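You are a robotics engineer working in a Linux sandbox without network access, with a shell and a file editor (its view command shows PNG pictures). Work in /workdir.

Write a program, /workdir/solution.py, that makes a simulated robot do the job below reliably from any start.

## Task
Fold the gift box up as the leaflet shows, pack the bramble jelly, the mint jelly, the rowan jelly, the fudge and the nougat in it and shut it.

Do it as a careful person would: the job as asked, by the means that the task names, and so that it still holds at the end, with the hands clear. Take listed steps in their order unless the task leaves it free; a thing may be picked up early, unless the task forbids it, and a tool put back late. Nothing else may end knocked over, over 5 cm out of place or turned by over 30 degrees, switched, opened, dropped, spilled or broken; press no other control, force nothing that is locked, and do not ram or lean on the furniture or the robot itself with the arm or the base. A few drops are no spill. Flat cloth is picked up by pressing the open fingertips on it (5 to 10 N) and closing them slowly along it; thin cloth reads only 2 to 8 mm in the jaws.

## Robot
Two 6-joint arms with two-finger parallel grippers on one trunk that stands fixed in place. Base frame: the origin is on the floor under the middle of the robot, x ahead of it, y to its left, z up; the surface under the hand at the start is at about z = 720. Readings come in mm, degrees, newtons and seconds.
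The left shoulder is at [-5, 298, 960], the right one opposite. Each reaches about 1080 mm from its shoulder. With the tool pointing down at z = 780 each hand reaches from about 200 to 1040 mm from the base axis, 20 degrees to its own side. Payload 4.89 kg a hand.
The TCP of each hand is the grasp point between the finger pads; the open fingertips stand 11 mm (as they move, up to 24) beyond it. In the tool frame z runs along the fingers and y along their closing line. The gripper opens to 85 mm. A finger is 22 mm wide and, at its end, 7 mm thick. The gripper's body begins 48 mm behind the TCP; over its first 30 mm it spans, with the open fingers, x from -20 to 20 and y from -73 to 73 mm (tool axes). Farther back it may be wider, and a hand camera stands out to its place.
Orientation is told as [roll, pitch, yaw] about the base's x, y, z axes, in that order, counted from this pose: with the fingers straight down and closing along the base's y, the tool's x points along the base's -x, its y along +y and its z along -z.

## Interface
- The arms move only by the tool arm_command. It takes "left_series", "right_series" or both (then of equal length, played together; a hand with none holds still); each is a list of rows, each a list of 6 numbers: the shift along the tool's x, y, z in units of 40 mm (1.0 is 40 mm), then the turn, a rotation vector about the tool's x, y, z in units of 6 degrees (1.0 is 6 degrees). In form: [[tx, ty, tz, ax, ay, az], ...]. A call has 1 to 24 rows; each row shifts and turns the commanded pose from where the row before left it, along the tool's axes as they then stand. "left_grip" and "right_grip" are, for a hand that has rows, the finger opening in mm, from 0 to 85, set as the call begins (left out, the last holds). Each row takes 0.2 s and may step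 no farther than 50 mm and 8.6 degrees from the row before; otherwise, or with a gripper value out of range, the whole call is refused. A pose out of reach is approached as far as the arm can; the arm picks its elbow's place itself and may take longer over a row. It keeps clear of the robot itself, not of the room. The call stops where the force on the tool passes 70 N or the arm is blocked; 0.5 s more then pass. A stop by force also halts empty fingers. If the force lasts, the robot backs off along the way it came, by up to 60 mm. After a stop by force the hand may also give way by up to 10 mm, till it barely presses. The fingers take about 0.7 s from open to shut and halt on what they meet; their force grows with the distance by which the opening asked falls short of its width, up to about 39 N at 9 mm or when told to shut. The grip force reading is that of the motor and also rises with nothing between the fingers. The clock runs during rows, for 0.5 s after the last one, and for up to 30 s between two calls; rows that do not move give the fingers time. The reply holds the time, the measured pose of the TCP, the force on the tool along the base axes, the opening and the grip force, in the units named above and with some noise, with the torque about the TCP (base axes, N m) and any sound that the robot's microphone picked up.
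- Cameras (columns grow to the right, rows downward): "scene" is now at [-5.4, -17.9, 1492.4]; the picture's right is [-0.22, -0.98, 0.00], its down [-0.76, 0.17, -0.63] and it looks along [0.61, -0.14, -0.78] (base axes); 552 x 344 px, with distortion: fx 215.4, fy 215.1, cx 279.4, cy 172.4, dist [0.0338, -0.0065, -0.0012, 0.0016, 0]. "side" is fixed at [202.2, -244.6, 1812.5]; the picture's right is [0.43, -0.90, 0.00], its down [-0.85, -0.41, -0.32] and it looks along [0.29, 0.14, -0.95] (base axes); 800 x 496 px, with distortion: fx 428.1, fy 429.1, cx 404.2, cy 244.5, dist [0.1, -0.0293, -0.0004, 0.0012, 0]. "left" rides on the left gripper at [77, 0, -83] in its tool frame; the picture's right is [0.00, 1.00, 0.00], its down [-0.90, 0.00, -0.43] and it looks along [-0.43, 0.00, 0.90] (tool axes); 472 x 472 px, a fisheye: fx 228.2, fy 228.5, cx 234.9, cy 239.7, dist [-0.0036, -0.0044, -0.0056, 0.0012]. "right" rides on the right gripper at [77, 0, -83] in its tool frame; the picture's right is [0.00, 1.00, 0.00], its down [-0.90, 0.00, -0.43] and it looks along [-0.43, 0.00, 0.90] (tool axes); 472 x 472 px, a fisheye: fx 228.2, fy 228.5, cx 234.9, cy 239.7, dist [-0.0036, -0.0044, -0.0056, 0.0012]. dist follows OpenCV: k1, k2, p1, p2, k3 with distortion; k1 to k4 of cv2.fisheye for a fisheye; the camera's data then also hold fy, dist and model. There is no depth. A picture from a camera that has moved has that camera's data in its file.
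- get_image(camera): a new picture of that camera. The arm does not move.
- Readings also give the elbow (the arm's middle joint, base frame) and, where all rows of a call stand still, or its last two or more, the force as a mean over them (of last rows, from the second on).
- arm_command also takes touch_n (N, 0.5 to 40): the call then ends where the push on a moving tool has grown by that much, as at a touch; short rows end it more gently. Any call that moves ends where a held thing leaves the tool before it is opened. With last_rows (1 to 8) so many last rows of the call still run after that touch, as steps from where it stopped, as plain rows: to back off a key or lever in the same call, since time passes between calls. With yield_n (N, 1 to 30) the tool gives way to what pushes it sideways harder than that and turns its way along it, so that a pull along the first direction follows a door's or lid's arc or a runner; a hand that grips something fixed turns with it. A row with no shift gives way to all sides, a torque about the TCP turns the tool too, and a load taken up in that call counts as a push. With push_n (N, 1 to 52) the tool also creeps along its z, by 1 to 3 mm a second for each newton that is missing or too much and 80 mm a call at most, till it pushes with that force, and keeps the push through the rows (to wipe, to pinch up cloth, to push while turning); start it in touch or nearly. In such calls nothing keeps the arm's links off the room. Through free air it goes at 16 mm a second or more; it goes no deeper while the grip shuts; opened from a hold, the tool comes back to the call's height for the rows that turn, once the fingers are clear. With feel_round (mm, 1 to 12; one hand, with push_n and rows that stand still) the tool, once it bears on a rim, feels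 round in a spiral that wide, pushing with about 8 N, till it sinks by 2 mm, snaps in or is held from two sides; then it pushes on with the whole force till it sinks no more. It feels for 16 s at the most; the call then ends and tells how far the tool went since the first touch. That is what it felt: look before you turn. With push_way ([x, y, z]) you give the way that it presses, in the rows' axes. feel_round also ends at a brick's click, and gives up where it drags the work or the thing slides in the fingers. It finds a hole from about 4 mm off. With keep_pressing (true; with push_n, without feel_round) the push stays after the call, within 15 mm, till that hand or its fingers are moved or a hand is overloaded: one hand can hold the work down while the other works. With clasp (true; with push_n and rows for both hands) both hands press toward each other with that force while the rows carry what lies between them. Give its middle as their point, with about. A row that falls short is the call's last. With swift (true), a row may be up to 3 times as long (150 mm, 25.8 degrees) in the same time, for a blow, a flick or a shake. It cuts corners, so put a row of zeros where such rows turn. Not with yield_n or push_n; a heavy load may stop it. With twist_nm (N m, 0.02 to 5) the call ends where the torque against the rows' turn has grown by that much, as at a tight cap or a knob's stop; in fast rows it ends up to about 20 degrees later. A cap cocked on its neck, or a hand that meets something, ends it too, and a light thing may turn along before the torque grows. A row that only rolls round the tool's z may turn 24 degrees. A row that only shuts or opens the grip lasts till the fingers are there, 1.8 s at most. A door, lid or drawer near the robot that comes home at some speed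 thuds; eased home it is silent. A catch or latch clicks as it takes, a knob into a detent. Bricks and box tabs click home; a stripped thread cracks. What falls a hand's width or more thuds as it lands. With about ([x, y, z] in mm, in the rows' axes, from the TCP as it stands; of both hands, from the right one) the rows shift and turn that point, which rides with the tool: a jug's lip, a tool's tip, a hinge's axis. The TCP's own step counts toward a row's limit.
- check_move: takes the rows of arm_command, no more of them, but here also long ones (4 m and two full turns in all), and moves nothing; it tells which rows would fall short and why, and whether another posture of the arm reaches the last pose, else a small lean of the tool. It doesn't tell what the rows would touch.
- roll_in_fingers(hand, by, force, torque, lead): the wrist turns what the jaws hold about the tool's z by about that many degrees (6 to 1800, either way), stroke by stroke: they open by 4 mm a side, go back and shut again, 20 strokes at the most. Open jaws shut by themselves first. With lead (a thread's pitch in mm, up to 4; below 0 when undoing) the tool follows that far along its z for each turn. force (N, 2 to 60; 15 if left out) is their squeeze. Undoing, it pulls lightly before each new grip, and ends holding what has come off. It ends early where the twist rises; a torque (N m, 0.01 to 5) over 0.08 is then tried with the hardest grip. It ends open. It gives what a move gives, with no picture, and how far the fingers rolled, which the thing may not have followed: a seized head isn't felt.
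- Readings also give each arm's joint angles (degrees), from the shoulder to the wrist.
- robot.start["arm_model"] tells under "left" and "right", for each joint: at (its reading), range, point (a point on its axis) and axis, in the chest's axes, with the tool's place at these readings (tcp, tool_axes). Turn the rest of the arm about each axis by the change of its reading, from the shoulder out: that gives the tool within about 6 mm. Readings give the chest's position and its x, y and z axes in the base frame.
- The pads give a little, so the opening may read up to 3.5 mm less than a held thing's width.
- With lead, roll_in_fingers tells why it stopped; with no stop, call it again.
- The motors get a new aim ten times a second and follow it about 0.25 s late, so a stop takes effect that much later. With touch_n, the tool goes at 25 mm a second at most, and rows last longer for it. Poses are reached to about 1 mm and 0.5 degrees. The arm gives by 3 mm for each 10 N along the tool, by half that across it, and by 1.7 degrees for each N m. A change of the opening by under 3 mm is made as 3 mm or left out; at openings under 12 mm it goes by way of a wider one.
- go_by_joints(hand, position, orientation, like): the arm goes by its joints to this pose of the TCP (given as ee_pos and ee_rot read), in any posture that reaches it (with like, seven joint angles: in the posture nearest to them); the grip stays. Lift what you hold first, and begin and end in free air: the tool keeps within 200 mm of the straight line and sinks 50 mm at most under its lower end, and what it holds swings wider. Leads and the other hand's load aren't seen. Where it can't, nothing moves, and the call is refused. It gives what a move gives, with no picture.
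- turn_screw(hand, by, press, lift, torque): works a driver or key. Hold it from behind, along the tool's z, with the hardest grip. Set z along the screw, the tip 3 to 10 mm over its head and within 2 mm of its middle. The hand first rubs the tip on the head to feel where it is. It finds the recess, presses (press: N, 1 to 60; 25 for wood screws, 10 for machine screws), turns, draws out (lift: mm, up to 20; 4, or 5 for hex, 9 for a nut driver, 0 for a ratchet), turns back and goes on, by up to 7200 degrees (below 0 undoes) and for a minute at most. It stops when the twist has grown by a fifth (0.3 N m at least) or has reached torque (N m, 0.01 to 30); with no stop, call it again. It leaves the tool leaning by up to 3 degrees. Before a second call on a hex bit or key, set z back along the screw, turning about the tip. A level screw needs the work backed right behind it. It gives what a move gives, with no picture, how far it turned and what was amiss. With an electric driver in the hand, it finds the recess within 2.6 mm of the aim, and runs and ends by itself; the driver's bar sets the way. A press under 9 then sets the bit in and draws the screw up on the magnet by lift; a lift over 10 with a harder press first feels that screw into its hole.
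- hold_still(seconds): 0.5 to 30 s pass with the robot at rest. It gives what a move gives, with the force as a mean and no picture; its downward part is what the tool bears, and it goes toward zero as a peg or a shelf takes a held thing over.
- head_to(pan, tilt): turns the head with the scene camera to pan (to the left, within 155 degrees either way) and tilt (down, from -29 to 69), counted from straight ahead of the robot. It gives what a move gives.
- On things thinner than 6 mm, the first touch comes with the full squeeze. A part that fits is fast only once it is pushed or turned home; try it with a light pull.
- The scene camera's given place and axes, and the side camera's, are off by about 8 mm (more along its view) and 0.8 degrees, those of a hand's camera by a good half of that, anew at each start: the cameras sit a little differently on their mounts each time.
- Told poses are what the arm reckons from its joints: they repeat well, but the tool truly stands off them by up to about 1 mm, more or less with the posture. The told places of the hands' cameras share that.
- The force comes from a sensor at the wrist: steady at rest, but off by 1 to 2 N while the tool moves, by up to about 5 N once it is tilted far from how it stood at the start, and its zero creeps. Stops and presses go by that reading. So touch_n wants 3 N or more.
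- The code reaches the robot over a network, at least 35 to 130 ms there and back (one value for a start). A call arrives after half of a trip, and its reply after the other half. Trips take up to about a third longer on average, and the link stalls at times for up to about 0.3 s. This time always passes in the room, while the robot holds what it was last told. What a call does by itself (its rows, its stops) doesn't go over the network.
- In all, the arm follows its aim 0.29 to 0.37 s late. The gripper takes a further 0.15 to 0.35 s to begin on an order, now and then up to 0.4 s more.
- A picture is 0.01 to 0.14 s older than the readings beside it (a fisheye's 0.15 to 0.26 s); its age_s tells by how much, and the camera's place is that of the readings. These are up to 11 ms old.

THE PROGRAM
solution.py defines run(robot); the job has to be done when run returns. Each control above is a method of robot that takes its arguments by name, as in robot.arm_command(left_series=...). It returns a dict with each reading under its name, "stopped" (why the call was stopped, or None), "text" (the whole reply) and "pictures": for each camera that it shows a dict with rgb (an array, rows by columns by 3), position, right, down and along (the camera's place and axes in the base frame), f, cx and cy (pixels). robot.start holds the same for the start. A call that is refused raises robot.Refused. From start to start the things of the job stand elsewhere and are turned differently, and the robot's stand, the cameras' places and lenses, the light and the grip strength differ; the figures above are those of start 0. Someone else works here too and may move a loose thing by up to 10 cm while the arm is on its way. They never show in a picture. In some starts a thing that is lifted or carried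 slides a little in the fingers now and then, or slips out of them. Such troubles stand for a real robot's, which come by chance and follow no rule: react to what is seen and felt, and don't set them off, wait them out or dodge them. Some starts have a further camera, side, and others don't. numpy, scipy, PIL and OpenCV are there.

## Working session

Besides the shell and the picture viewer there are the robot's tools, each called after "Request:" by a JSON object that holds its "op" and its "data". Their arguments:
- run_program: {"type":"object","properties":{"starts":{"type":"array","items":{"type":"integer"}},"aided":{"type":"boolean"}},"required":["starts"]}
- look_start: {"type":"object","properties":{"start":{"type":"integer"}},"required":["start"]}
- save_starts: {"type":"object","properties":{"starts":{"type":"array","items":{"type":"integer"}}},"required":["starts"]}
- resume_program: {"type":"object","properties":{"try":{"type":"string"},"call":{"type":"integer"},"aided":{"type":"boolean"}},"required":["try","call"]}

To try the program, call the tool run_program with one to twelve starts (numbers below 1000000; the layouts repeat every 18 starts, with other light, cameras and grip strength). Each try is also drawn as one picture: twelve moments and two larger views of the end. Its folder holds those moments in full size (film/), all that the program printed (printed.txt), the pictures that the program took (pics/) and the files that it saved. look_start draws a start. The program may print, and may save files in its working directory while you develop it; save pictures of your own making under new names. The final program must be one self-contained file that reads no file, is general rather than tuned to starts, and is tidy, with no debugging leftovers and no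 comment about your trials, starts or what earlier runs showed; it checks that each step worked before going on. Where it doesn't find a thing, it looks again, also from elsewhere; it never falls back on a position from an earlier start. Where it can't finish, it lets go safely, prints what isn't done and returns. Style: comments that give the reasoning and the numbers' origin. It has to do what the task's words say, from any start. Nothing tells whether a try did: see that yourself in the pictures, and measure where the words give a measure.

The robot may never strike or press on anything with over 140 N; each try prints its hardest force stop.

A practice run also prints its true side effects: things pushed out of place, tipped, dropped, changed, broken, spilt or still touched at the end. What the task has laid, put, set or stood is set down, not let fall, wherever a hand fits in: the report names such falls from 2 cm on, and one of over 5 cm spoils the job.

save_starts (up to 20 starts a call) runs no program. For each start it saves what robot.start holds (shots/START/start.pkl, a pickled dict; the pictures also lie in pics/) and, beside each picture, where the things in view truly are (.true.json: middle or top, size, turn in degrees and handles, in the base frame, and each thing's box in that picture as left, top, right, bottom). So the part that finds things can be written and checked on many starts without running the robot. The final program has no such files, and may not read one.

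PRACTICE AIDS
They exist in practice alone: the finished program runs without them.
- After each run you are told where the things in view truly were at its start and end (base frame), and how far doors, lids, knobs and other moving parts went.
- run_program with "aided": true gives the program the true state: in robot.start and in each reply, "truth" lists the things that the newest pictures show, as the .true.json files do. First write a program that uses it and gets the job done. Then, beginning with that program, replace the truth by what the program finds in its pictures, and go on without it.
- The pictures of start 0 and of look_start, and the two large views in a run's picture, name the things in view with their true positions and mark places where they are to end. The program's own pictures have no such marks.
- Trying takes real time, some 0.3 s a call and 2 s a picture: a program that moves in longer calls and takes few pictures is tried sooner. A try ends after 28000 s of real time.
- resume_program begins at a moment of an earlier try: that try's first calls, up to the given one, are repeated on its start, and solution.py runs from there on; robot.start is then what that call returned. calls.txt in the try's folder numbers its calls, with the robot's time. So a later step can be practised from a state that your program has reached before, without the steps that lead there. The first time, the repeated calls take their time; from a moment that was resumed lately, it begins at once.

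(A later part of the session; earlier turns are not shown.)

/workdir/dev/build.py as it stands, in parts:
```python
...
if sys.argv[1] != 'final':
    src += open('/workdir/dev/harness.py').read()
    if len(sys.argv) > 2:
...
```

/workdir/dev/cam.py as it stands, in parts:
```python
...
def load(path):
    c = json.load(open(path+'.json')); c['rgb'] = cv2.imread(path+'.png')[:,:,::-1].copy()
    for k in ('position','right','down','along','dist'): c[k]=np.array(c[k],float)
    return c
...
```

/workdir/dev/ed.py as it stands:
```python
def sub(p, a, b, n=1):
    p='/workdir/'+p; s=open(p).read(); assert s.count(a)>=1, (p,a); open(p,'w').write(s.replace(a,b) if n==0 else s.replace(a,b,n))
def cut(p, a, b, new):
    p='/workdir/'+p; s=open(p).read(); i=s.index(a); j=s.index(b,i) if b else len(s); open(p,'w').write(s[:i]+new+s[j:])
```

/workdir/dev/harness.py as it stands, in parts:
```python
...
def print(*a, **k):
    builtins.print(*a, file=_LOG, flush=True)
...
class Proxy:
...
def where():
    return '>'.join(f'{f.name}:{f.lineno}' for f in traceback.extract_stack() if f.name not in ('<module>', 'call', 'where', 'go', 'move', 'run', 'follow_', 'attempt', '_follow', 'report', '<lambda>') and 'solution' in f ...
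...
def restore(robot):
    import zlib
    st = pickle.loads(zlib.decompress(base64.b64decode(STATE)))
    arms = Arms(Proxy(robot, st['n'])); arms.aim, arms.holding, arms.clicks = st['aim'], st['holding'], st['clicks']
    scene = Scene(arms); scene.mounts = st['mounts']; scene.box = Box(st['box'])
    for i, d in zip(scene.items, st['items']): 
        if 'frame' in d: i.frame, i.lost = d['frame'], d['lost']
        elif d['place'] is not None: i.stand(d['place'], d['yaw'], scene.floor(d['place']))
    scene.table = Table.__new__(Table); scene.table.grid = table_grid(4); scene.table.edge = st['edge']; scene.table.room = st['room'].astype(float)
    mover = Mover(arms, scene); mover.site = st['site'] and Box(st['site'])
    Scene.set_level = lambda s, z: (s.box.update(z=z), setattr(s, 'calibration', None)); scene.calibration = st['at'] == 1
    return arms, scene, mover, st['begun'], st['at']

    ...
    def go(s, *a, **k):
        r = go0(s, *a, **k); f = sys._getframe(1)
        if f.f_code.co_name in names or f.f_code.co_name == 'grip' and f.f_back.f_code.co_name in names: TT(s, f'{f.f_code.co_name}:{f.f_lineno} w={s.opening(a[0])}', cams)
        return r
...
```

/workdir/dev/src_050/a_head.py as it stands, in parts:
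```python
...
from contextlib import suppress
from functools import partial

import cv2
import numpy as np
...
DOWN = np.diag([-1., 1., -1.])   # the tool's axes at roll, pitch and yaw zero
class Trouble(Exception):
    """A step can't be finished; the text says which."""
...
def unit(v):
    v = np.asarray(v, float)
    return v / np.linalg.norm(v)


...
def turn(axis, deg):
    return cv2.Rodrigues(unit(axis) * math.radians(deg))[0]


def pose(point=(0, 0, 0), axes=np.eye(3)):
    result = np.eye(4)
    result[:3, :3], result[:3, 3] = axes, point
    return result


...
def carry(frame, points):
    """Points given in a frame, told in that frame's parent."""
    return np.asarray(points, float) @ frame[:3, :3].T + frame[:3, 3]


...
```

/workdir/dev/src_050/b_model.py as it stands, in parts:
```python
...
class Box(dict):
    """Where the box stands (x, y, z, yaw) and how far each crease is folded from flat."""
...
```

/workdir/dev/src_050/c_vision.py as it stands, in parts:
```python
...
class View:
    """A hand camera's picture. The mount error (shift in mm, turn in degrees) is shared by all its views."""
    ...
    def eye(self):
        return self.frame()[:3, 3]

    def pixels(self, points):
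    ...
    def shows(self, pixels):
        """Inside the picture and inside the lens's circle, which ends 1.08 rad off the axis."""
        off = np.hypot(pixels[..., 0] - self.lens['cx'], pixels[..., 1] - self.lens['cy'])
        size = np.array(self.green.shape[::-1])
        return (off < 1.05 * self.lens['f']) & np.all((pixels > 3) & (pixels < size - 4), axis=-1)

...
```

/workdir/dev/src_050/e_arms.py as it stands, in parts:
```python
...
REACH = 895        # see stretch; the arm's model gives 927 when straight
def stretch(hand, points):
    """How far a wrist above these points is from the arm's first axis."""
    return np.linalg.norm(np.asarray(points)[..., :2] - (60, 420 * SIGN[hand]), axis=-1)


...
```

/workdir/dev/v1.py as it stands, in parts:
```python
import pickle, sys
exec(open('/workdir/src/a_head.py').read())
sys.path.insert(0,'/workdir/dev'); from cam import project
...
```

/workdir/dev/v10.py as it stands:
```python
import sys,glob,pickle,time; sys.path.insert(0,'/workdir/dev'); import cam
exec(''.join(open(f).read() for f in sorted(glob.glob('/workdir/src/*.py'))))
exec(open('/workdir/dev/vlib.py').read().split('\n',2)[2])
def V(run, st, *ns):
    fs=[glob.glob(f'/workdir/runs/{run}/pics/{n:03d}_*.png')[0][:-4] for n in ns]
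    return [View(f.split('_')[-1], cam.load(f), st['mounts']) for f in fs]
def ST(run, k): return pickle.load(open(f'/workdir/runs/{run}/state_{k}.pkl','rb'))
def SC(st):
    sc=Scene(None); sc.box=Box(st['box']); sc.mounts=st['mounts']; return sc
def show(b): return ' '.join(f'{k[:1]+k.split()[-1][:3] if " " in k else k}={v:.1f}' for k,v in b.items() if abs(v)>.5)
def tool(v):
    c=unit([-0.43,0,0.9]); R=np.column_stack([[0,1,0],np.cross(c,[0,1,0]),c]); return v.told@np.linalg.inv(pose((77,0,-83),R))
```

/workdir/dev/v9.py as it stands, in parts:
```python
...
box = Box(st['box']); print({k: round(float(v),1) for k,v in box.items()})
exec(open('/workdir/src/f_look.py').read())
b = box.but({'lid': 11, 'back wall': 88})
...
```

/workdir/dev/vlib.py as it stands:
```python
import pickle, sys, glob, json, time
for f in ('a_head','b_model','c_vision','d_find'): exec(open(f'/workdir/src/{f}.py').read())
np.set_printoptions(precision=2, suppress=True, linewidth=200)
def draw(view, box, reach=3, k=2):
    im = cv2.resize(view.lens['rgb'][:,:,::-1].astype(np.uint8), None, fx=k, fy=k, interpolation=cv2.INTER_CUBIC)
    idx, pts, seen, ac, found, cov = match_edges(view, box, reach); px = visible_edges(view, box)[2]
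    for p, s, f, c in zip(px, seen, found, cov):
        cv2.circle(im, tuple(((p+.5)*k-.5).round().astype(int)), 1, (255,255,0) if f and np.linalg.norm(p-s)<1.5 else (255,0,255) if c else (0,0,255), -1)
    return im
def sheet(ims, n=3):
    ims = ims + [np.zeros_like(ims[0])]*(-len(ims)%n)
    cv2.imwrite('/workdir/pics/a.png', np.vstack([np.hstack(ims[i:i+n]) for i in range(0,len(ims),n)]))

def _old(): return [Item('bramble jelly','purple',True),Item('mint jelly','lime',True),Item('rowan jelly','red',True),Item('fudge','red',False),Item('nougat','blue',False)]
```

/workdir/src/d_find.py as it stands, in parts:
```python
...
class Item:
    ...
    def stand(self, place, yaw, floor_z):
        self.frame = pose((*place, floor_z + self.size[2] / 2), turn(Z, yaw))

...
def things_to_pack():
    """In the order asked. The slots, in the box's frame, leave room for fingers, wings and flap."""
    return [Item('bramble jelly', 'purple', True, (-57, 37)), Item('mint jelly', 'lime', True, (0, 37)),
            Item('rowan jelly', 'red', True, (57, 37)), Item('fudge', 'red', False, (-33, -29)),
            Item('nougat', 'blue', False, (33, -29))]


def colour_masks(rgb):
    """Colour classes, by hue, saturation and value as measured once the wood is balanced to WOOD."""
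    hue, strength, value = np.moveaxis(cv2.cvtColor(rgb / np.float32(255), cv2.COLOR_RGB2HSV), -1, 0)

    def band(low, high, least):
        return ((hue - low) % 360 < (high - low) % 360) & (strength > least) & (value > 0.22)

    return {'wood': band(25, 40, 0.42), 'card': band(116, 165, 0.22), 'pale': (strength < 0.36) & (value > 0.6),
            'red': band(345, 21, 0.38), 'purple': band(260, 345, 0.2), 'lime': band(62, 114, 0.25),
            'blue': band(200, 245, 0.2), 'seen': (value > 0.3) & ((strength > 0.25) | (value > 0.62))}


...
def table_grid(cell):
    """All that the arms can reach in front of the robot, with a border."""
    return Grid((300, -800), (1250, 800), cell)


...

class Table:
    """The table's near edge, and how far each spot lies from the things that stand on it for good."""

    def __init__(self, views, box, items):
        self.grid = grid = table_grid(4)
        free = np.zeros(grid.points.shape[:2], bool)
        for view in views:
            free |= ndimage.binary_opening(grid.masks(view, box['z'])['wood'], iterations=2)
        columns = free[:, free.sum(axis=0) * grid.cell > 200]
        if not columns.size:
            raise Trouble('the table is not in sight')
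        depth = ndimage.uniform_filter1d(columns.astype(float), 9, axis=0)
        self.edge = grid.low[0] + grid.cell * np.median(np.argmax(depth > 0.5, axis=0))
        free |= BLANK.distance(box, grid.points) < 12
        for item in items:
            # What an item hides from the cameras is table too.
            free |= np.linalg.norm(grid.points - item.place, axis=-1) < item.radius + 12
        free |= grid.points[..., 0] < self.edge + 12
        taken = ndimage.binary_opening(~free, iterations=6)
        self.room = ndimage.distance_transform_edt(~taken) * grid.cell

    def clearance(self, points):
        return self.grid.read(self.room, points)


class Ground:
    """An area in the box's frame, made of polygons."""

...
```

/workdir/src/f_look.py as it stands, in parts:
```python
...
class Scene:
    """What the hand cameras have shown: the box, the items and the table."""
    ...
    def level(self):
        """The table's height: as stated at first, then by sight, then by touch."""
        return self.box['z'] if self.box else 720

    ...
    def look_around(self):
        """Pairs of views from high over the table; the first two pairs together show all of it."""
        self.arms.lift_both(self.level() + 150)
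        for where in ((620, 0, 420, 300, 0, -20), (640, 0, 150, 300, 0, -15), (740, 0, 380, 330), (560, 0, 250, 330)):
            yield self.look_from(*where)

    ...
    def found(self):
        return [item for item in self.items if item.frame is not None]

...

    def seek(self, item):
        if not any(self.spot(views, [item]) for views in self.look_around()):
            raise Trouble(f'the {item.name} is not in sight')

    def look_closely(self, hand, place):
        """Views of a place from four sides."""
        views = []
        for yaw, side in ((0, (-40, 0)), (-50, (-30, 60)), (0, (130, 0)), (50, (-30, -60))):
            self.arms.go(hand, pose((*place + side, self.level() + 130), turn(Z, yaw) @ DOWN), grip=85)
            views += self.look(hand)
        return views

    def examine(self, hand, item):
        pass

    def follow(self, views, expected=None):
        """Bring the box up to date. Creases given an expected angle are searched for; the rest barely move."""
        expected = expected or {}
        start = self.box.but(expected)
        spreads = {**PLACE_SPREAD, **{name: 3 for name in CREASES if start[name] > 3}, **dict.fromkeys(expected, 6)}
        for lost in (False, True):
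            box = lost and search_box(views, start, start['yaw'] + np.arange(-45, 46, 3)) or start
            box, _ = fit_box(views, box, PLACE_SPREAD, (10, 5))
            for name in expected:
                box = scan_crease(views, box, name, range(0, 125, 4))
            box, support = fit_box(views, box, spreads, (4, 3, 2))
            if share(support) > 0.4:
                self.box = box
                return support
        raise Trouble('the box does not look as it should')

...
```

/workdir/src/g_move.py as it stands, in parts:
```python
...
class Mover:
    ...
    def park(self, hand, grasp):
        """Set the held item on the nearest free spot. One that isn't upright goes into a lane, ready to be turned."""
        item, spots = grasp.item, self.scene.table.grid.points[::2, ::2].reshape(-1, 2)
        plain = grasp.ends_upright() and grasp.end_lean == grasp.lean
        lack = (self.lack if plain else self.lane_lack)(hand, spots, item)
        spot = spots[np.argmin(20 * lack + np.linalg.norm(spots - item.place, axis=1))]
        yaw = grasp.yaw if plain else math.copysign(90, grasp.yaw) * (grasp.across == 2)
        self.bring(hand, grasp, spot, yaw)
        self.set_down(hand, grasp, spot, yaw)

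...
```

View /workdir/pics/a.png

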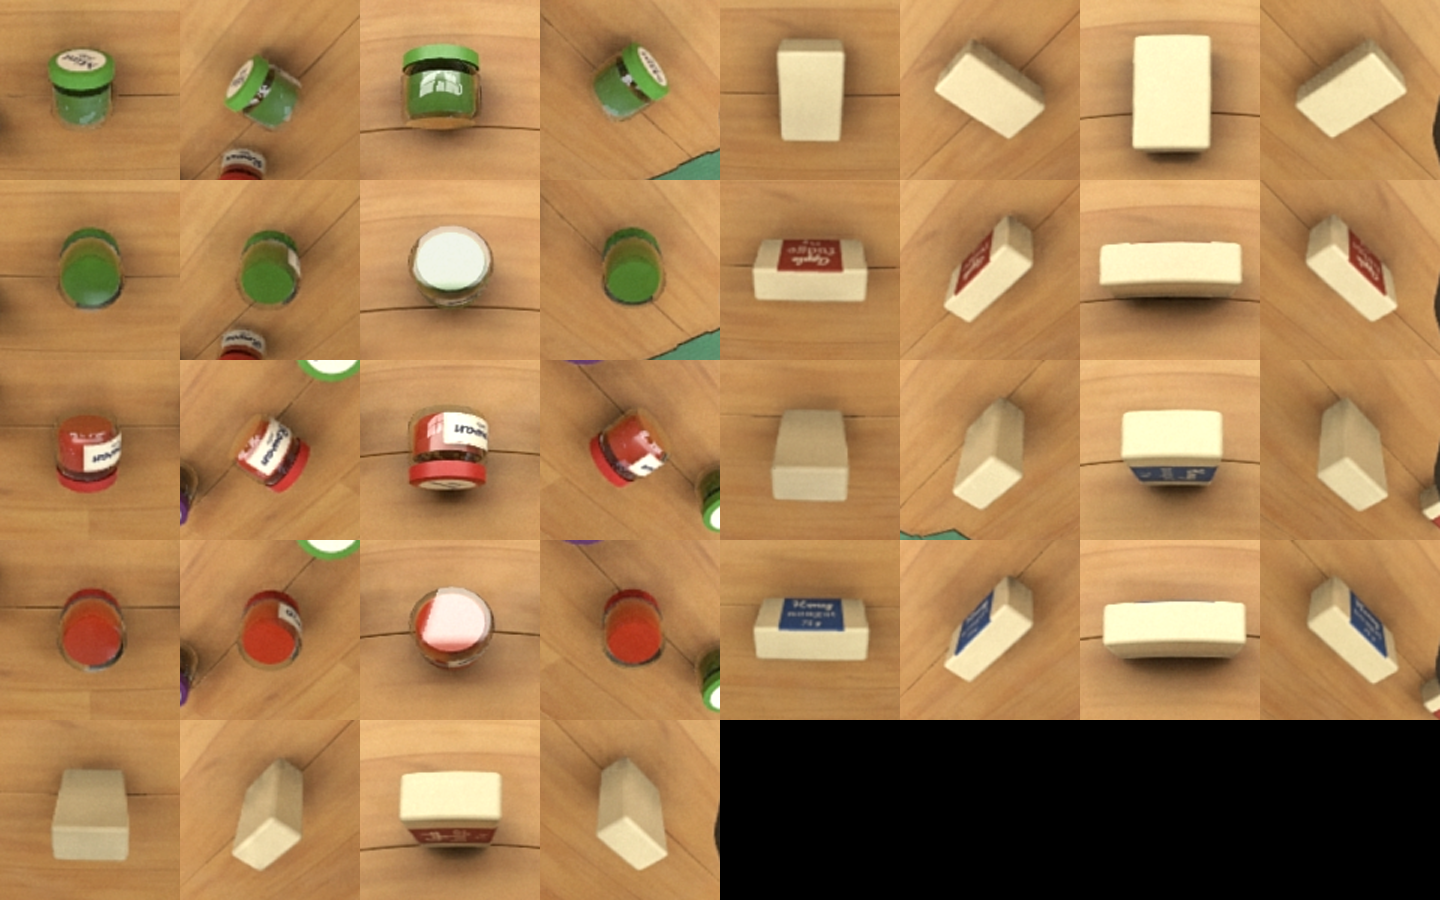

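```bash
cd /workdir && cat > /tmp/e.py <<'E'
exec(open('/workdir/dev/ed.py').read())
sub('src/d_find.py',"class Table:",'''def item_surface(item):
    """Points 6 mm apart on the item's opaque faces, their normals, and their look: 0 coloured, 1 pale, 2 either."""
    rows = []
    if item.is_jar:
        # Rings of the lid and of the jelly, as radius, height, upward part of the normal, and look.
        for radius, z, up, look in ((3, 21, 1, 1), (8, 21, 1, 1), (13, 21, 1, 1), (19, 21, 1, 0), (21.5, 19, 0, 0),
                                    (21.5, 14, 0, 0), (20, 12, -1, 0), *[(18, z, 0, 2) for z in (3, -3, -9, -15)],
                                    *[(radius, -17, -1, 0) for radius in (3, 9, 15)]):
            for out in map(heading, np.linspace(0, 360, round(radius), endpoint=False)):
                rows.append((*radius * out, z, *(1 - abs(up)) * out, up, look))
    else:
        for normal in (X, Y, Z, -X, -Y, -Z):
            spans = [[side * size / 2] if side else np.linspace(3 - size / 2, size / 2 - 3, round(size / 6))
                     for side, size in zip(normal, item.size)]
            rows += [(*point, *normal, not (normal[2] > 0 and abs(point[0]) < 20)) for point in product(*spans)]
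    rows = np.array(rows, np.float32)
    return rows[:, :3], rows[:, 3:6], rows[:, 6].astype(int)


def surface_votes(item, view):
    """For each look of item_surface, how far each pixel speaks for it (1) or against it (-1)."""
    masks = colour_masks(view.balanced)
    coloured, pale = masks[item.colour], masks['pale'] | masks['cream']
    other = ~(coloured | pale | masks['black'])
    votes = np.float32([coloured - 1. * other, pale - 1. * other - coloured, coloured + 0.7 * pale - other])
    votes *= view.shows(np.dstack(np.indices(pale.shape)[::-1]))
    return ndimage.gaussian_filter(votes, (0, 1.5, 1.5))


def find_fallen(item, views, floor_z, is_free):
    """The item's frame, however it lies, or None: the best of many random poses, bred over 24 rounds.

    is_free tells at which of some points the item's middle could be.
    """
    random = np.random.default_rng(0)
    points, normals, looks = item_surface(item)
    votes = [surface_votes(item, view) for view in views]

    def read(view, vote, look, places):
        column, row = np.moveaxis(np.clip(view.pixels(places), 0, len(view.green) - 1).round().astype(int), -1, 0)
        return vote[look, row, column]

    def judge(middles, turns):
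        """The area that agrees with the pictures less the area that doesn't, and the area that shows."""
        axes = np.swapaxes(turns.as_matrix(), 1, 2)
        places, outward, agreed, shown = points @ axes + middles[:, None], normals @ axes, 0, 0
        for view, vote in zip(views, votes):
            sight = view.eye() - middles
            facing = np.maximum(outward @ (sight / np.linalg.norm(sight, axis=1, keepdims=True))[..., None], 0)[..., 0]
            agreed, shown = agreed + np.sum(facing * read(view, vote, looks, places), axis=1), shown + facing.sum(axis=1)
        sunk = np.maximum(floor_z - 2 - places[..., 2].min(axis=1), 0)
        return np.where(is_free(middles), agreed - 0.03 * sunk * shown, -np.inf), shown

    seeds = np.vstack([np.insert(table_grid(5).points.reshape(-1, 2), 2, floor_z + z, axis=1) for z in (15, 35, 55)])
    seeds = seeds[is_free(seeds)]
    evidence = sum(read(view, vote, 2, seeds) for view, vote in zip(views, votes))
    middles = random.choice(seeds[np.argsort(-evidence)[:150]], 1500)
    turns = Rotation.from_quat(random.normal(size=(1500, 4)))
    for spread in np.geomspace(1, 0.08, 24):
        score, shown = judge(middles, turns)
        best = np.argmax(score)
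        frame, quality = pose(middles[best], turns[best].as_matrix()), score[best] / shown[best]
        # Parents are drawn from six groups by where their tops point, so that no way up dies out early.
        tops = np.argmax(turns.apply(Z) @ np.vstack([np.eye(3), -np.eye(3)]).T, axis=1)
        parents = np.repeat([np.argsort(-np.where(tops == top, score, -np.inf))[:6] for top in range(6)], 12)
        noise = random.normal(size=(len(parents), 6)) * spread
        noise[::12] = 0
        middles = middles[parents] + 6 * noise[:, :3]
        turns = Rotation.from_rotvec(15 * noise[:, 3:], degrees=True) * turns[parents]
    find_fallen.quality = quality
    return squared(item, frame) if quality > 0.3 else None


def squared(item, frame):
    """The frame set level if it nearly is, and a jar's turned about its axis till its y is level."""
    axes = frame[:3, :3]
    if item.is_jar:
        top = axes[:, 2]
        across = unit(np.cross(Z, top))
        axes = np.column_stack([np.cross(across, top), across, top])
    k = np.argmax(np.abs(axes[2]))
    if abs(axes[2, k]) > 0.95:
        axes = Rotation.align_vectors([Z * np.sign(axes[2, k])], [axes[:, k]])[0].as_matrix() @ axes
    return pose(frame[:3, 3], axes)


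class Table:''')
sub('src/d_find.py',"            'blue': band(200, 245, 0.2), ","            'blue': band(200, 245, 0.2), 'cream': band(37, 70, 0) & (strength < 0.5), 'black': value < 0.22,\n            ")
sub('src/a_head.py',"from functools import partial\n","from functools import partial\nfrom itertools import product\n")
cut('src/f_look.py','    def examine(self','    def follow(self','''    def is_free(self, item, points):
        """Which of these points are over the open table and in no other item."""
        free = (self.table.clearance(points) > 8) & (points[:, 0] > self.table.edge)
        for other in self.found():
            if other is not item:
                free &= np.any(np.abs(carry(np.linalg.inv(other.frame), points)) > other.size / 2 + 8, axis=1)
        return free

    def examine(self, hand, item):
        """Find out exactly how an item lies."""
        frame = find_fallen(item, self.look_closely(hand, item.place), self.level(), partial(self.is_free, item))
        if frame is None:
            raise Trouble(f'the {item.name} is no longer where it was')
        item.frame = frame

''')
E
python3 /tmp/e.py; python3 -c "import scipy; print(scipy.__version__)"
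cat > dev/v11.py <<'E'
exec(open('/workdir/dev/v10.py').read())
np.set_printoptions(precision=2,suppress=True)
def scene_of(d):
    sc=Scene(None); sc.box=Box(d['box']); sc.mounts=d['mounts']
    sc.table=Table.__new__(Table); sc.table.grid=table_grid(4); sc.table.edge=d['edge']; sc.table.room=d['room'].astype(float)
    for i,e in zip(sc.items,d['items']): i.frame=e['frame']
    return sc
def test(a):
    k,d=a
    sc=scene_of(d); it=[i for i in sc.items if i.name==d['name']][0]; views=[View(h,p,d['mounts']) for h,p in d['pics']]
    t=time.time(); f=find_fallen(it,views,sc.level(),partial(sc.is_free,it)); tr=d['truth'] or {'centre':d['frame'][:3,3],'tilt':None}
    return f"{k} {it.name[:3]} {time.time()-t:.1f}s q={find_fallen.quality:.2f} "+('None' if f is None else f"err {f[:3,3]-tr['centre']} top {f[:3,2]} x {f[:3,0]} | {d['frame'][:3,2]} tilt {tr['tilt']}")
if __name__=='__main__':
    from multiprocessing import Pool
    D=pickle.load(open(glob.glob(f'/workdir/runs/{sys.argv[1]}*/data.pkl')[0],'rb'))
    with Pool(2) as P: print(*P.map(test,list(enumerate(D))),sep='\n')
E
OMP_NUM_THREADS=1 python3 dev/v11.py 051
```

```text
1.16.1
0 min 0.7s q=0.57 err [-1.32  0.33 -1.37] top [-1.   -0.01 -0.  ] x [ 0.  0. -1.] | [-1.  0.  0.] tilt 90
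1 min 0.6s q=0.26 None
2 min 0.6s q=0.31 err [-0.8   1.01 -4.41] top [ 1.   -0.03 -0.  ] x [-0. -0. -1.] | [ 1.  0. -0.] tilt 90
3 row 0.7s q=0.70 err [-151.91  107.4    68.75] top [-0.5   0.31 -0.81] x [ 0.69 -0.43 -0.58] | [1. 0. 0.] tilt 90
4 row 0.6s q=0.69 err [-151.53   29.59   64.11] top [-0.59  0.15 -0.8 ] x [ 0.77 -0.19 -0.6 ] | [ 0.  0. -1.] tilt 180
5 row 0.6s q=0.70 err [-152.88   99.97   69.77] top [-0.56  0.28 -0.78] x [ 0.69 -0.35 -0.63] | [-1.  0. -0.] tilt 90
6 fud 0.9s q=0.13 None
7 fud 0.9s q=0.14 None
8 fud 0.9s q=0.23 None
9 fud 0.9s q=0.39 err [-0.26  0.36 -2.22] top [-1.    0.01  0.  ] x [-0.01 -1.   -0.  ] | [-1.  0.  0.] tilt 90
10 fud 0.9s q=0.64 err [-1.4  -0.86 -1.73] top [-0.  0. -1.] x [-0.02  1.    0.  ] | [-0.  0. -1.] tilt None
11 fud 0.9s q=0.52 err [ 0.36 -0.06 -1.73] top [1.   0.01 0.  ] x [-0.01  1.    0.  ] | [ 1.  0. -0.] tilt 90
12 nou 1.0s q=0.42 err [578.29 299.03  17.74] top [ 0.53  0.59 -0.61] x [-0.19 -0.62 -0.76] | [1. 0. 0.] tilt 90
13 nou 1.0s q=0.60 err [-0.94 -0.07 -2.17] top [-0.  0. -1.] x [ 1.    0.01 -0.  ] | [ 0.  0. -1.] tilt 180
14 nou 0.9s q=0.41 err [577.21 301.1   14.97] top [ 0.52  0.61 -0.6 ] x [0.19 0.6  0.77] | [-1.  0. -0.] tilt 90
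15 nou 1.0s q=0.42 err [597.11 305.46  23.53] top [ 0.53  0.81 -0.24] x [ 0.33 -0.46 -0.83] | [-1.  0.  0.] tilt 90
16 nou 1.1s q=0.64 err [ 0.14  0.02 -1.79] top [ 0. -0. -1.] x [-0.01  1.   -0.  ] | [-0.  0. -1.] tilt 180
17 nou 1.0s q=0.42 err [586.97 303.79  29.71] top [ 0.58  0.52 -0.63] x [0.2  0.66 0.73] | [ 1.  0. -0.] tilt 90
```

```bash
cd /workdir && cat > /tmp/t.py <<'E'
exec(open('/workdir/dev/v10.py').read())
np.set_printoptions(precision=2,suppress=True)
D=pickle.load(open('/workdir/runs/051_start6/data.pkl','rb'))
rows=[]
for k in (1,2,6,7,15):
    d=D[k]; row=[]; it=[i for i in things_to_pack() if i.name==d['name']][0]
    for h,p in d['pics']:
        v=View(h,p,d['mounts']); c=v.pixels(d['frame'][:3,3]).astype(int); m=colour_masks(v.balanced)
        hsv=cv2.cvtColor(v.balanced/np.float32(255),cv2.COLOR_RGB2HSV); print(k, hsv[c[1]-2:c[1]+3,c[0]-2:c[0]+3].mean((0,1)), hsv[c[1],c[0]+55], end=' | ')
        for im in (np.clip(v.balanced,0,255)[...,::-1], np.dstack([m['pale']|m['cream'],m['card'],m[it.colour]])*255):
            im=np.pad(im,((60,60),(60,60),(0,0)))[c[1]:c[1]+120,c[0]:c[0]+120]
            row.append(cv2.resize(im.astype(np.uint8),(180,180),interpolation=cv2.INTER_CUBIC))
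    rows.append(np.hstack(row)); print()
cv2.imwrite('/workdir/pics/a.png',np.vstack(rows))
E
python3 /tmp/t.py
```

```text
1 [90.42  0.65  0.45] [31.68  0.57  0.72] | 1 [90.27  0.66  0.44] [30.17  0.59  0.7 ] | 1 [72.26  0.06  0.96] [32.33  0.51  0.87] | 1 [91.08  0.63  0.47] [29.48  0.56  0.82] | 
2 [52.38  0.11  0.98] [31.07  0.55  0.72] | 2 [98.54  0.05  0.62] [29.31  0.59  0.7 ] | 2 [65.03  0.36  0.44] [31.62  0.52  0.86] | 2 [90.27  0.45  0.47] [29.9   0.56  0.81] | 
6 [38.67  0.39  0.73] [31.85  0.58  0.67] | 6 [37.98  0.38  0.77] [30.48  0.56  0.74] | 6 [47.16  0.25  1.02] [31.65  0.51  0.84] | 6 [37.57  0.37  0.8 ] [32.18  0.55  0.8 ] | 
7 [43.99  0.28  0.91] [29.99  0.59  0.71] | 7 [43.56  0.27  0.97] [29.72  0.56  0.7 ] | 7 [48.14  0.23  1.02] [32.12  0.5   0.8 ] | 7 [45.49  0.27  0.97] [32.39  0.55  0.81] | 
15 [120.19   0.22   0.64] [31.54  0.57  0.64] | 15 [43.32  0.26  0.96] [30.89  0.58  0.72] | 15 [48.19  0.22  1.05] [30.35  0.49  0.77] | 15 [44.37  0.26  0.93] [31.64  0.57  0.76] | 
```

View /workdir/pics/a.png

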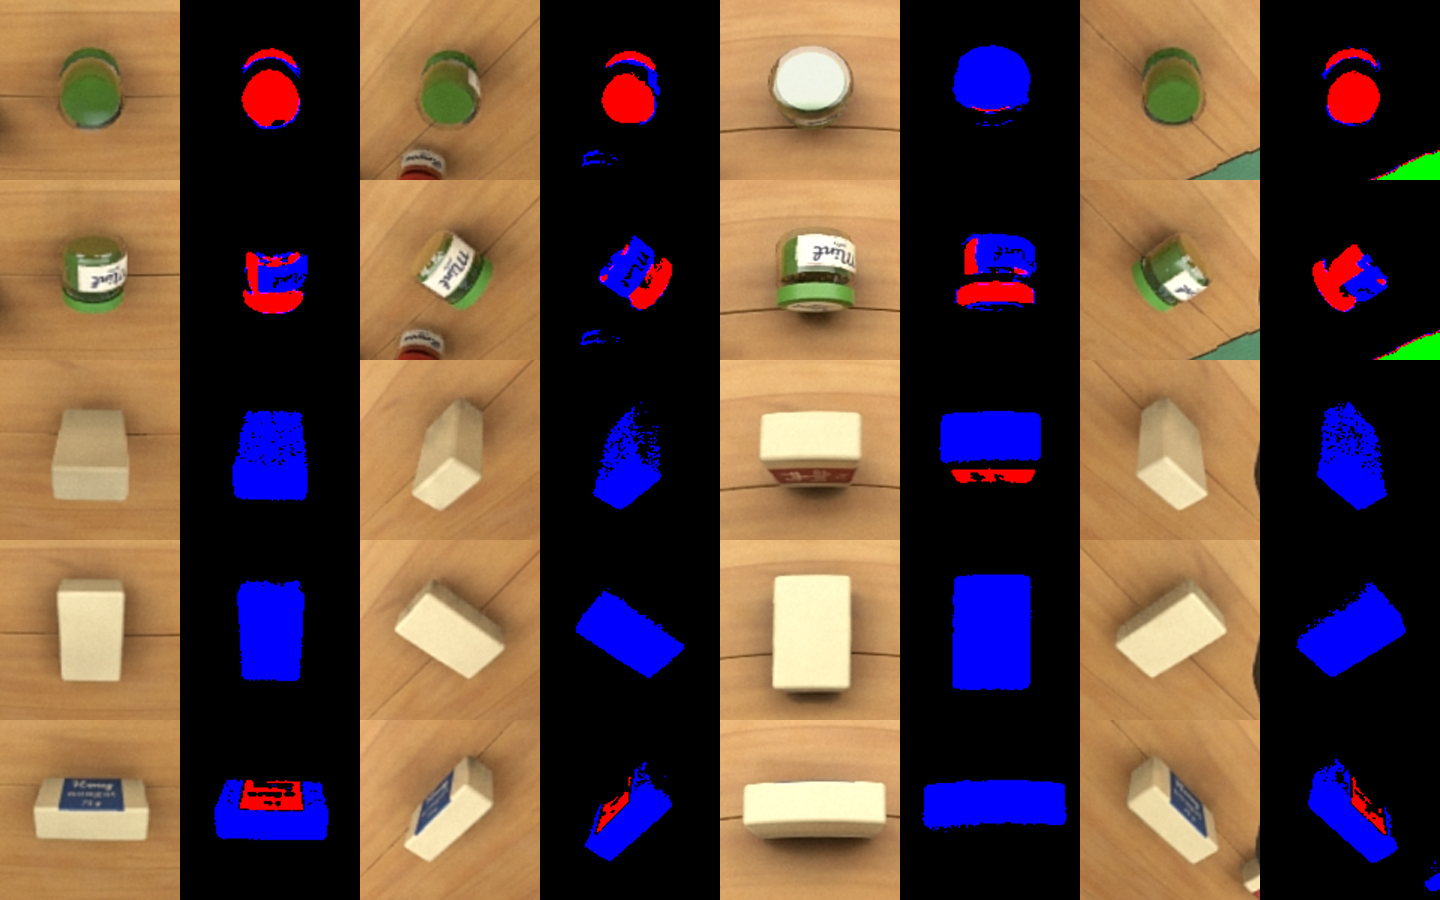

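```bash
cd /workdir && cat > /tmp/e.py <<'E'
exec(open('/workdir/dev/ed.py').read())
cut('src/d_find.py','def surface_votes','def squared','''def surface_votes(item, view, table, floor_z):
    """For each look of item_surface, a map of how far the picture speaks for it (1) or against it (-1)."""
    masks = table.grid.masks(view, floor_z)
    coloured, pale = 1. * masks[item.colour], 1. * (masks['pale'] | masks['cream'])
    ground = masks['card'] | masks['wood'] & ~masks['cream']
    # Lettering and glare put pale into the coloured parts. The floor and the furniture count for nothing.
    votes = np.float32([coloured, pale - coloured, coloured + 0.7 * pale]) - ground
    return ndimage.gaussian_filter(votes * table.is_open(table.grid.points), (0, 0.7, 0.7))


def find_fallen(item, views, table, floor_z, others):
    """The item's frame, however it lies, or None: the best of many random poses, bred over 24 rounds."""
    random, grid = np.random.default_rng(0), table.grid
    points, normals, looks = item_surface(item)
    votes = [surface_votes(item, view, table, floor_z) for view in views]

    def read(eye, vote, look, places):
        cast = eye[:2] + (places[..., :2] - eye[:2]) * (eye[2] - floor_z) / np.maximum(eye[2] - places[..., 2:], 30)
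        cells = np.clip((cast - grid.low) / grid.cell, 0, np.array(vote.shape[1:]) - 1).round().astype(int)
        return vote[look, cells[..., 0], cells[..., 1]]

    def is_free(middles):
        return np.all([table.is_open(middles), *[
            np.any(np.abs(carry(np.linalg.inv(other.frame), middles)) > other.size / 2 + 8, axis=1)
            for other in others]], axis=0)

    def judge(middles, turns):
        """The area that agrees with the pictures less the area that doesn't, and the area that shows."""
        axes = np.swapaxes(turns.as_matrix(), 1, 2)
        places, outward, agreed, shown = points @ axes + middles[:, None], normals @ axes, 0, 0
        for view, vote in zip(views, votes):
            sight = view.eye() - middles
            facing = np.einsum('nij,nj->ni', outward, sight / np.linalg.norm(sight, axis=1, keepdims=True)).clip(0)
            agreed += np.sum(facing * read(view.eye(), vote, looks, places), axis=1)
            shown += facing.sum(axis=1)
        sunk = np.maximum(floor_z - 2 - places[..., 2].min(axis=1), 0)
        return np.where(is_free(middles), agreed - 0.03 * sunk * shown, -np.inf), shown

    seeds = np.vstack([np.insert(grid.points[::3, ::3].reshape(-1, 2), 2, floor_z + z, axis=1) for z in (15, 35, 55)])
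    seeds = seeds[is_free(seeds)]
    evidence = sum(read(view.eye(), vote, 2, seeds) for view, vote in zip(views, votes))
    middles = random.choice(seeds[np.argsort(-evidence)[:300]], 3000)
    turns = Rotation.from_quat(random.normal(size=(3000, 4)))
    for spread in np.geomspace(1, 0.08, 24):
        score, shown = judge(middles, turns)
        best = np.argmax(score)
        frame, quality = pose(middles[best], turns[best].as_matrix()), score[best] / shown[best]
        # Parents are drawn from six groups by where their tops point, so that no way up dies out early.
        tops = np.argmax(turns.apply(Z) @ np.vstack([np.eye(3), -np.eye(3)]).T, axis=1)
        parents = np.repeat([np.argsort(-np.where(tops == top, score, -np.inf))[:8] for top in range(6)], 16)
        noise = random.normal(size=(len(parents), 6)) * spread
        noise[::16] = 0
        middles = middles[parents] + 6 * noise[:, :3]
        turns = Rotation.from_rotvec(15 * noise[:, 3:], degrees=True) * turns[parents]
    find_fallen.quality = quality
    return squared(item, frame) if quality > 0.3 else None


''')
sub('src/d_find.py',"'cream': band(37, 70, 0) & (strength < 0.5), 'black': value < 0.22,","'cream': band(35.5, 62, 0) & (strength < 0.48),")
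sub('src/d_find.py',"        self.grid = grid = table_grid(4)\n","        self.grid = grid = table_grid(2)\n")
sub('src/d_find.py',"['wood'], iterations=2)","['wood'], iterations=4)")
sub('src/d_find.py',"columns.astype(float), 9, axis=0)","columns.astype(float), 17, axis=0)")
sub('src/d_find.py',"~free, iterations=6)","~free, iterations=12)")
sub('src/d_find.py',"        return self.grid.read(self.room, points)\n","""        return self.grid.read(self.room, points)

    def is_open(self, points):
        return (self.clearance(points) > 0) & (points[..., 0] > self.edge)
""")
sub('src/g_move.py',"points[::2, ::2]","points[::4, ::4]")
cut('src/f_look.py','    def is_free(self','    def follow(self','''    def others(self, item):
        return [other for other in self.found() if other is not item]

    def fit_item(self, item, views):
        frame = find_fallen(item, views, self.table, self.level(), self.others(item))
        if frame is not None:
            item.frame = frame
        return frame is not None

    def examine(self, hand, item):
        """Find out exactly how an item lies."""
        if not self.fit_item(item, self.look_closely(hand, item.place)):
            raise Trouble(f'the {item.name} is no longer where it was')

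''')
sub('dev/harness.py',"scene.table.grid = table_grid(4); scene.table.edge = st['edge']; scene.table.room = st['room'].astype(float)","scene.table.grid = table_grid(2); scene.table.edge = st['edge']; scene.table.room = cv2.resize(st['room'], scene.table.grid.points.shape[1::-1]).astype(float)")
sub('dev/v11.py',"table_grid(4); sc.table.edge=d['edge']; sc.table.room=d['room'].astype(float)","table_grid(2); sc.table.edge=d['edge']; sc.table.room=cv2.resize(d['room'].astype(float),sc.table.grid.points.shape[1::-1])")
sub('dev/v11.py',"find_fallen(it,views,sc.level(),partial(sc.is_free,it))","find_fallen(it,views,sc.table,sc.level(),sc.others(it))")
E
python3 /tmp/e.py; OMP_NUM_THREADS=1 python3 dev/v11.py 051
```

```text
0 min 1.4s q=0.67 err [-1.84  0.08 -2.39] top [-1.   -0.01 -0.  ] x [ 0.  0. -1.] | [-1.  0.  0.] tilt 90
1 min 1.3s q=0.44 err [-1.58 -0.05 -0.14] top [-0.  0. -1.] x [-0.17  0.99  0.  ] | [-0.  0. -1.] tilt 180
2 min 1.3s q=0.51 err [-0.23 -0.4  -3.52] top [ 1.   -0.02 -0.  ] x [-0.  0. -1.] | [ 1.  0. -0.] tilt 90
3 row 1.4s q=0.63 err [-0.31  0.06 -2.49] top [1. 0. 0.] x [ 0.  0. -1.] | [1. 0. 0.] tilt 90
4 row 1.3s q=0.62 err [-1.47 -0.57 -0.53] top [-0. -0. -1.] x [-0.06  1.   -0.  ] | [ 0.  0. -1.] tilt 180
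5 row 1.3s q=0.77 err [-2.21 -0.76 -1.81] top [-1.   -0.01  0.  ] x [-0. -0. -1.] | [-1.  0. -0.] tilt 90
6 fud 1.8s q=0.69 err [ 0.21  0.21 -2.02] top [ 1.   -0.03 -0.  ] x [ 0. -0.  1.] | [1. 0. 0.] tilt 90
7 fud 1.7s q=0.75 err [ 0.52  1.04 -1.08] top [ 0. -0. -1.] x [-1.    0.01 -0.  ] | [ 0.  0. -1.] tilt 180
8 fud 1.8s q=0.47 err [-0.95 -0.52 -2.21] top [-1.    0.03  0.  ] x [-0.  0. -1.] | [-1.  0. -0.] tilt 90
9 fud 1.9s q=0.61 err [-0.28 -0.09 -1.51] top [-1.  0.  0.] x [ 0.  1. -0.] | [-1.  0.  0.] tilt 90
10 fud 1.9s q=0.77 err [-0.37 -1.05 -1.48] top [ 0. -0. -1.] x [-0.01  1.    0.  ] | [-0.  0. -1.] tilt None
11 fud 1.8s q=0.75 err [ 0.61  0.9  -1.51] top [ 1. -0. -0.] x [0. 1. 0.] | [ 1.  0. -0.] tilt 90
12 nou 1.8s q=0.71 err [ 0.71  0.09 -2.05] top [ 1.   -0.07 -0.  ] x [ 0. -0.  1.] | [1. 0. 0.] tilt 90
13 nou 1.8s q=0.75 err [-0.33  0.24 -1.39] top [-0.  0. -1.] x [ 1.   -0.01 -0.  ] | [ 0.  0. -1.] tilt 180
14 nou 1.8s q=0.25 None
15 nou 1.8s q=0.63 err [-0.04  0.11 -1.9 ] top [-1.    0.01  0.  ] x [ 0.01  1.   -0.  ] | [-1.  0.  0.] tilt 90
16 nou 1.8s q=0.77 err [ 0.74  0.05 -1.82] top [-0.  0. -1.] x [0.01 1.   0.  ] | [-0.  0. -1.] tilt 180
17 nou 1.7s q=0.25 None
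```

```bash
cd /workdir && cat > /tmp/t.py <<'E'
__name__='x'
exec(open('/workdir/dev/v11.py').read())
D=pickle.load(open('/workdir/runs/051_start6/data.pkl','rb'))
rows=[]
for k in (14,17):
    d=D[k]; sc=scene_of(d); it=sc.items[4]; row=[]
    for h,p in d['pics']:
        v=View(h,p,d['mounts']); vo=surface_votes(it,v,sc.table,sc.level())[2][100:400,480:760]
        row.append(((vo+1)*127).clip(0,255).astype(np.uint8))
    rows.append(np.hstack(row))
cv2.imwrite('/workdir/pics/a.png',np.vstack(rows))
E
python3 /tmp/t.py
```

```text
(no output)
```

View /workdir/pics/a.png

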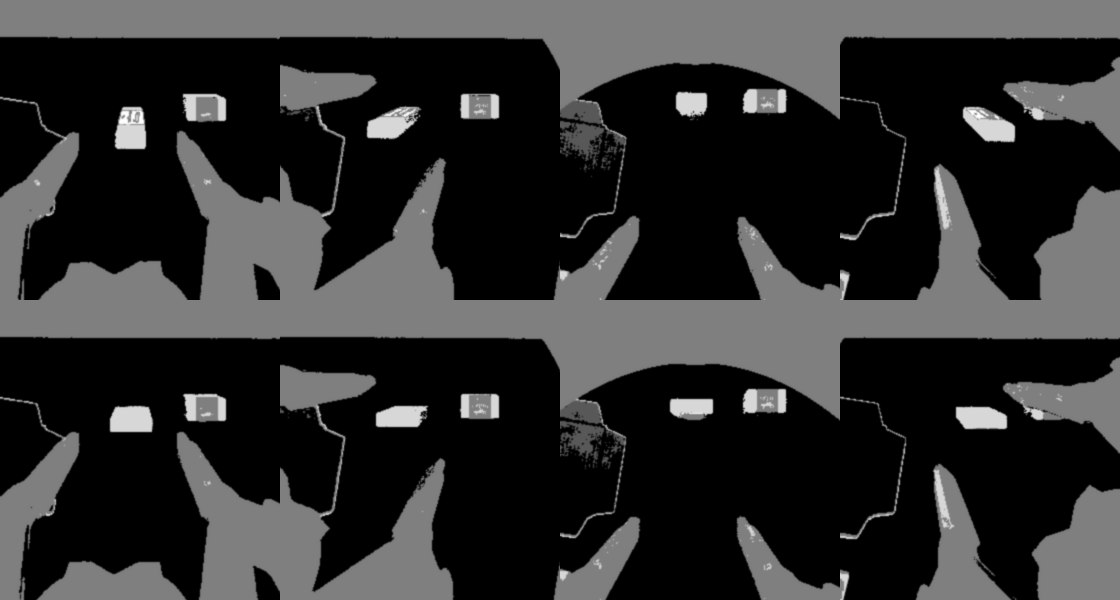

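```bash
cd /workdir && cat > /tmp/e.py <<'E'
exec(open('/workdir/dev/ed.py').read())
sub('src/d_find.py',"""        sunk = np.maximum(floor_z - 2 - places[..., 2].min(axis=1), 0)
        return np.where(is_free(middles), agreed - 0.03 * sunk * shown, -np.inf), shown
""","""        return np.where(is_free(middles), agreed, -np.inf), shown
""")
sub('src/d_find.py',"    middles = random.choice(seeds[np.argsort(-evidence)[:300]], 3000)\n","    chance = np.exp(15 * evidence.astype(float) / len(views))\n    middles = random.choice(seeds, 3000, p=chance / chance.sum())\n")
sub('src/d_find.py',"        score, shown = judge(middles, turns)\n","        middles[:, 2] = np.maximum(middles[:, 2], floor_z + np.max(turns.inv().apply(-Z) @ points.T, axis=1))\n        score, shown = judge(middles, turns)\n")
cut('src/f_look.py','    def seek(self','    def others(self','''    def seek(self, item):
        """Find an item roughly, anywhere on the table."""
        views = []
        for pair in self.look_around():
            views += pair
            if item in self.spot(pair, self.items) or len(views) >= 4 and self.fit_item(item, views):
                return
        raise Trouble(f'the {item.name} is not in sight')

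''')
cut('src/f_look.py','    def examine(self','    def follow(self','''    def examine(self, hand, item):
        """Find out exactly how an item lies, from four sides as far as reach and furniture allow."""
        views, table = [], self.table
        for yaw, side in ((0, (-40, 0)), (-70, (-10, 30)), (0, (120, 0)), (70, (-10, -30))):
            spot = item.place + side
            while spot[0] > table.edge and (stretch(hand, spot) > REACH - 20 or table.clearance(spot) < 110):
                spot -= (10, 0)
            self.arms.go(hand, pose((*spot, self.level() + 140), turn(Z, yaw) @ DOWN), grip=85)
            views += self.look(hand)
        if not self.fit_item(item, views):
            raise Trouble(f'the {item.name} is no longer where it was')

''')
E
python3 /tmp/e.py; OMP_NUM_THREADS=1 python3 dev/v11.py 051 | cut -c1-100
cat > /tmp/t.py <<'E'
__name__='x'
exec(open('/workdir/dev/v11.py').read())
st=ST('050_start2',9); sc=SC(st)
sc.table=Table.__new__(Table); sc.table.grid=table_grid(2); sc.table.edge=st['edge']; sc.table.room=cv2.resize(st['room'].astype(float),sc.table.grid.points.shape[1::-1])
for i,d in zip(sc.items,st['items']): i.stand(d['place'],d['yaw'],720)
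vs=V('050_start2',st,536,537,540,541,544,545,548,549)
for n in (4,6,8):
    print(sc.fit_item(sc.items[1],vs[:n]), find_fallen.quality, sc.items[1].frame[:3,3], sc.items[1].frame[:3,2])
for it in sc.items:
    p=it.frame[:3,3]; print(it.name, sc.fit_item(it,vs[:4]), find_fallen.quality, it.frame[:3,3]-p, it.frame[:3,2])
E
python3 /tmp/t.py
```

```text
0 min 1.2s q=0.67 err [-2.12 -0.12 -0.63] top [-1.    0.02  0.  ] x [-0.  0. -1.] | [-1.  0.  0.] ti
1 min 1.4s q=0.44 err [-1.79 -0.26  0.49] top [-0. -0. -1.] x [-0.31  0.95  0.  ] | [-0.  0. -1.] ti
2 min 1.3s q=0.51 err [-0.69 -0.64 -2.89] top [1.   0.01 0.  ] x [ 0.  0. -1.] | [ 1.  0. -0.] tilt 
3 row 1.2s q=0.61 err [-1.35 -0.37 -0.96] top [ 1.    0.01 -0.  ] x [-0. -0. -1.] | [1. 0. 0.] tilt 
4 row 1.3s q=0.62 err [-1.91 -0.68  1.43] top [ 0. -0. -1.] x [-0.91  0.42 -0.  ] | [ 0.  0. -1.] ti
5 row 1.3s q=0.75 err [-2.37 -1.07 -0.97] top [-1. -0.  0.] x [-0. -0. -1.] | [-1.  0. -0.] tilt 90
6 fud 1.8s q=0.37 err [298.14 252.07  -5.54] top [ 0.94  0.34 -0.  ] x [ 0.34 -0.94 -0.  ] | [1. 0. 
7 fud 1.7s q=0.75 err [-0.48  0.8   0.29] top [ 0.  0. -1.] x [ 1. -0. -0.] | [ 0.  0. -1.] tilt 180
8 fud 1.9s q=0.36 err [263.89 246.14  -1.34] top [ 0.45  0.52 -0.73] x [-0.42  0.84  0.34] | [-1.  0
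9 fud 1.9s q=0.58 err [-1.1   1.68 -0.08] top [-1. -0. -0.] x [-0.  1. -0.] | [-1.  0.  0.] tilt 90
10 fud 1.8s q=0.76 err [-1.43 -0.89  0.78] top [-0. -0. -1.] x [ 0.01 -1.    0.  ] | [-0.  0. -1.] t
11 fud 1.6s q=0.71 err [-0.38  0.91  0.36] top [ 1. -0. -0.] x [ 0.  1. -0.] | [ 1.  0. -0.] tilt 90
12 nou 1.7s q=0.68 err [-0.13  1.33 -0.17] top [ 1.   -0.02 -0.  ] x [0. 0. 1.] | [1. 0. 0.] tilt 90
13 nou 1.8s q=0.72 err [0.44 0.34 0.61] top [-0. -0. -1.] x [ 1.    0.01 -0.  ] | [ 0.  0. -1.] tilt
14 nou 1.8s q=0.54 err [-1.9   0.4  -0.12] top [-1.   -0.01 -0.  ] x [-0.  0. -1.] | [-1.  0. -0.] t
15 nou 1.7s q=0.61 err [-0.55 -0.94 -0.16] top [-1.  0. -0.] x [0. 1. 0.] | [-1.  0.  0.] tilt 90
16 nou 1.7s q=0.75 err [-0.36  0.02  0.06] top [-0. -0. -1.] x [ 0.01 -1.   -0.  ] | [-0.  0. -1.] t
17 nou 1.7s q=0.70 err [-0.13  0.47  0.28] top [1. 0. 0.] x [-0.  1. -0.] | [ 1.  0. -0.] tilt 90
True 0.8280438592962436 [749.85 -40.56 749.33] [-0.  0. -1.]
True 0.8105862775299805 [749.96 -40.92 748.31] [ 0.  0. -1.]
True 0.776405810291402 [749.72 -41.08 748.38] [-0. -0. -1.]
bramble jelly True 0.45487735488566416 [569.14 312.58  58.79] [-0.99 -0.13 -0.  ]
mint jelly True 0.8280438592962436 [0.13 0.52 0.95] [-0.  0. -1.]
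rowan jelly True 0.454019756814118 [489.66 644.57  58.61] [-0.99 -0.16  0.  ]
fudge True 0.8427766639676622 [ 484.13 -118.6    82.48] [ 0.4   0.63 -0.66]
nougat True 0.8381953891287269 [ 305.89 -134.66   83.4 ] [ 0.46  0.63 -0.63]
```

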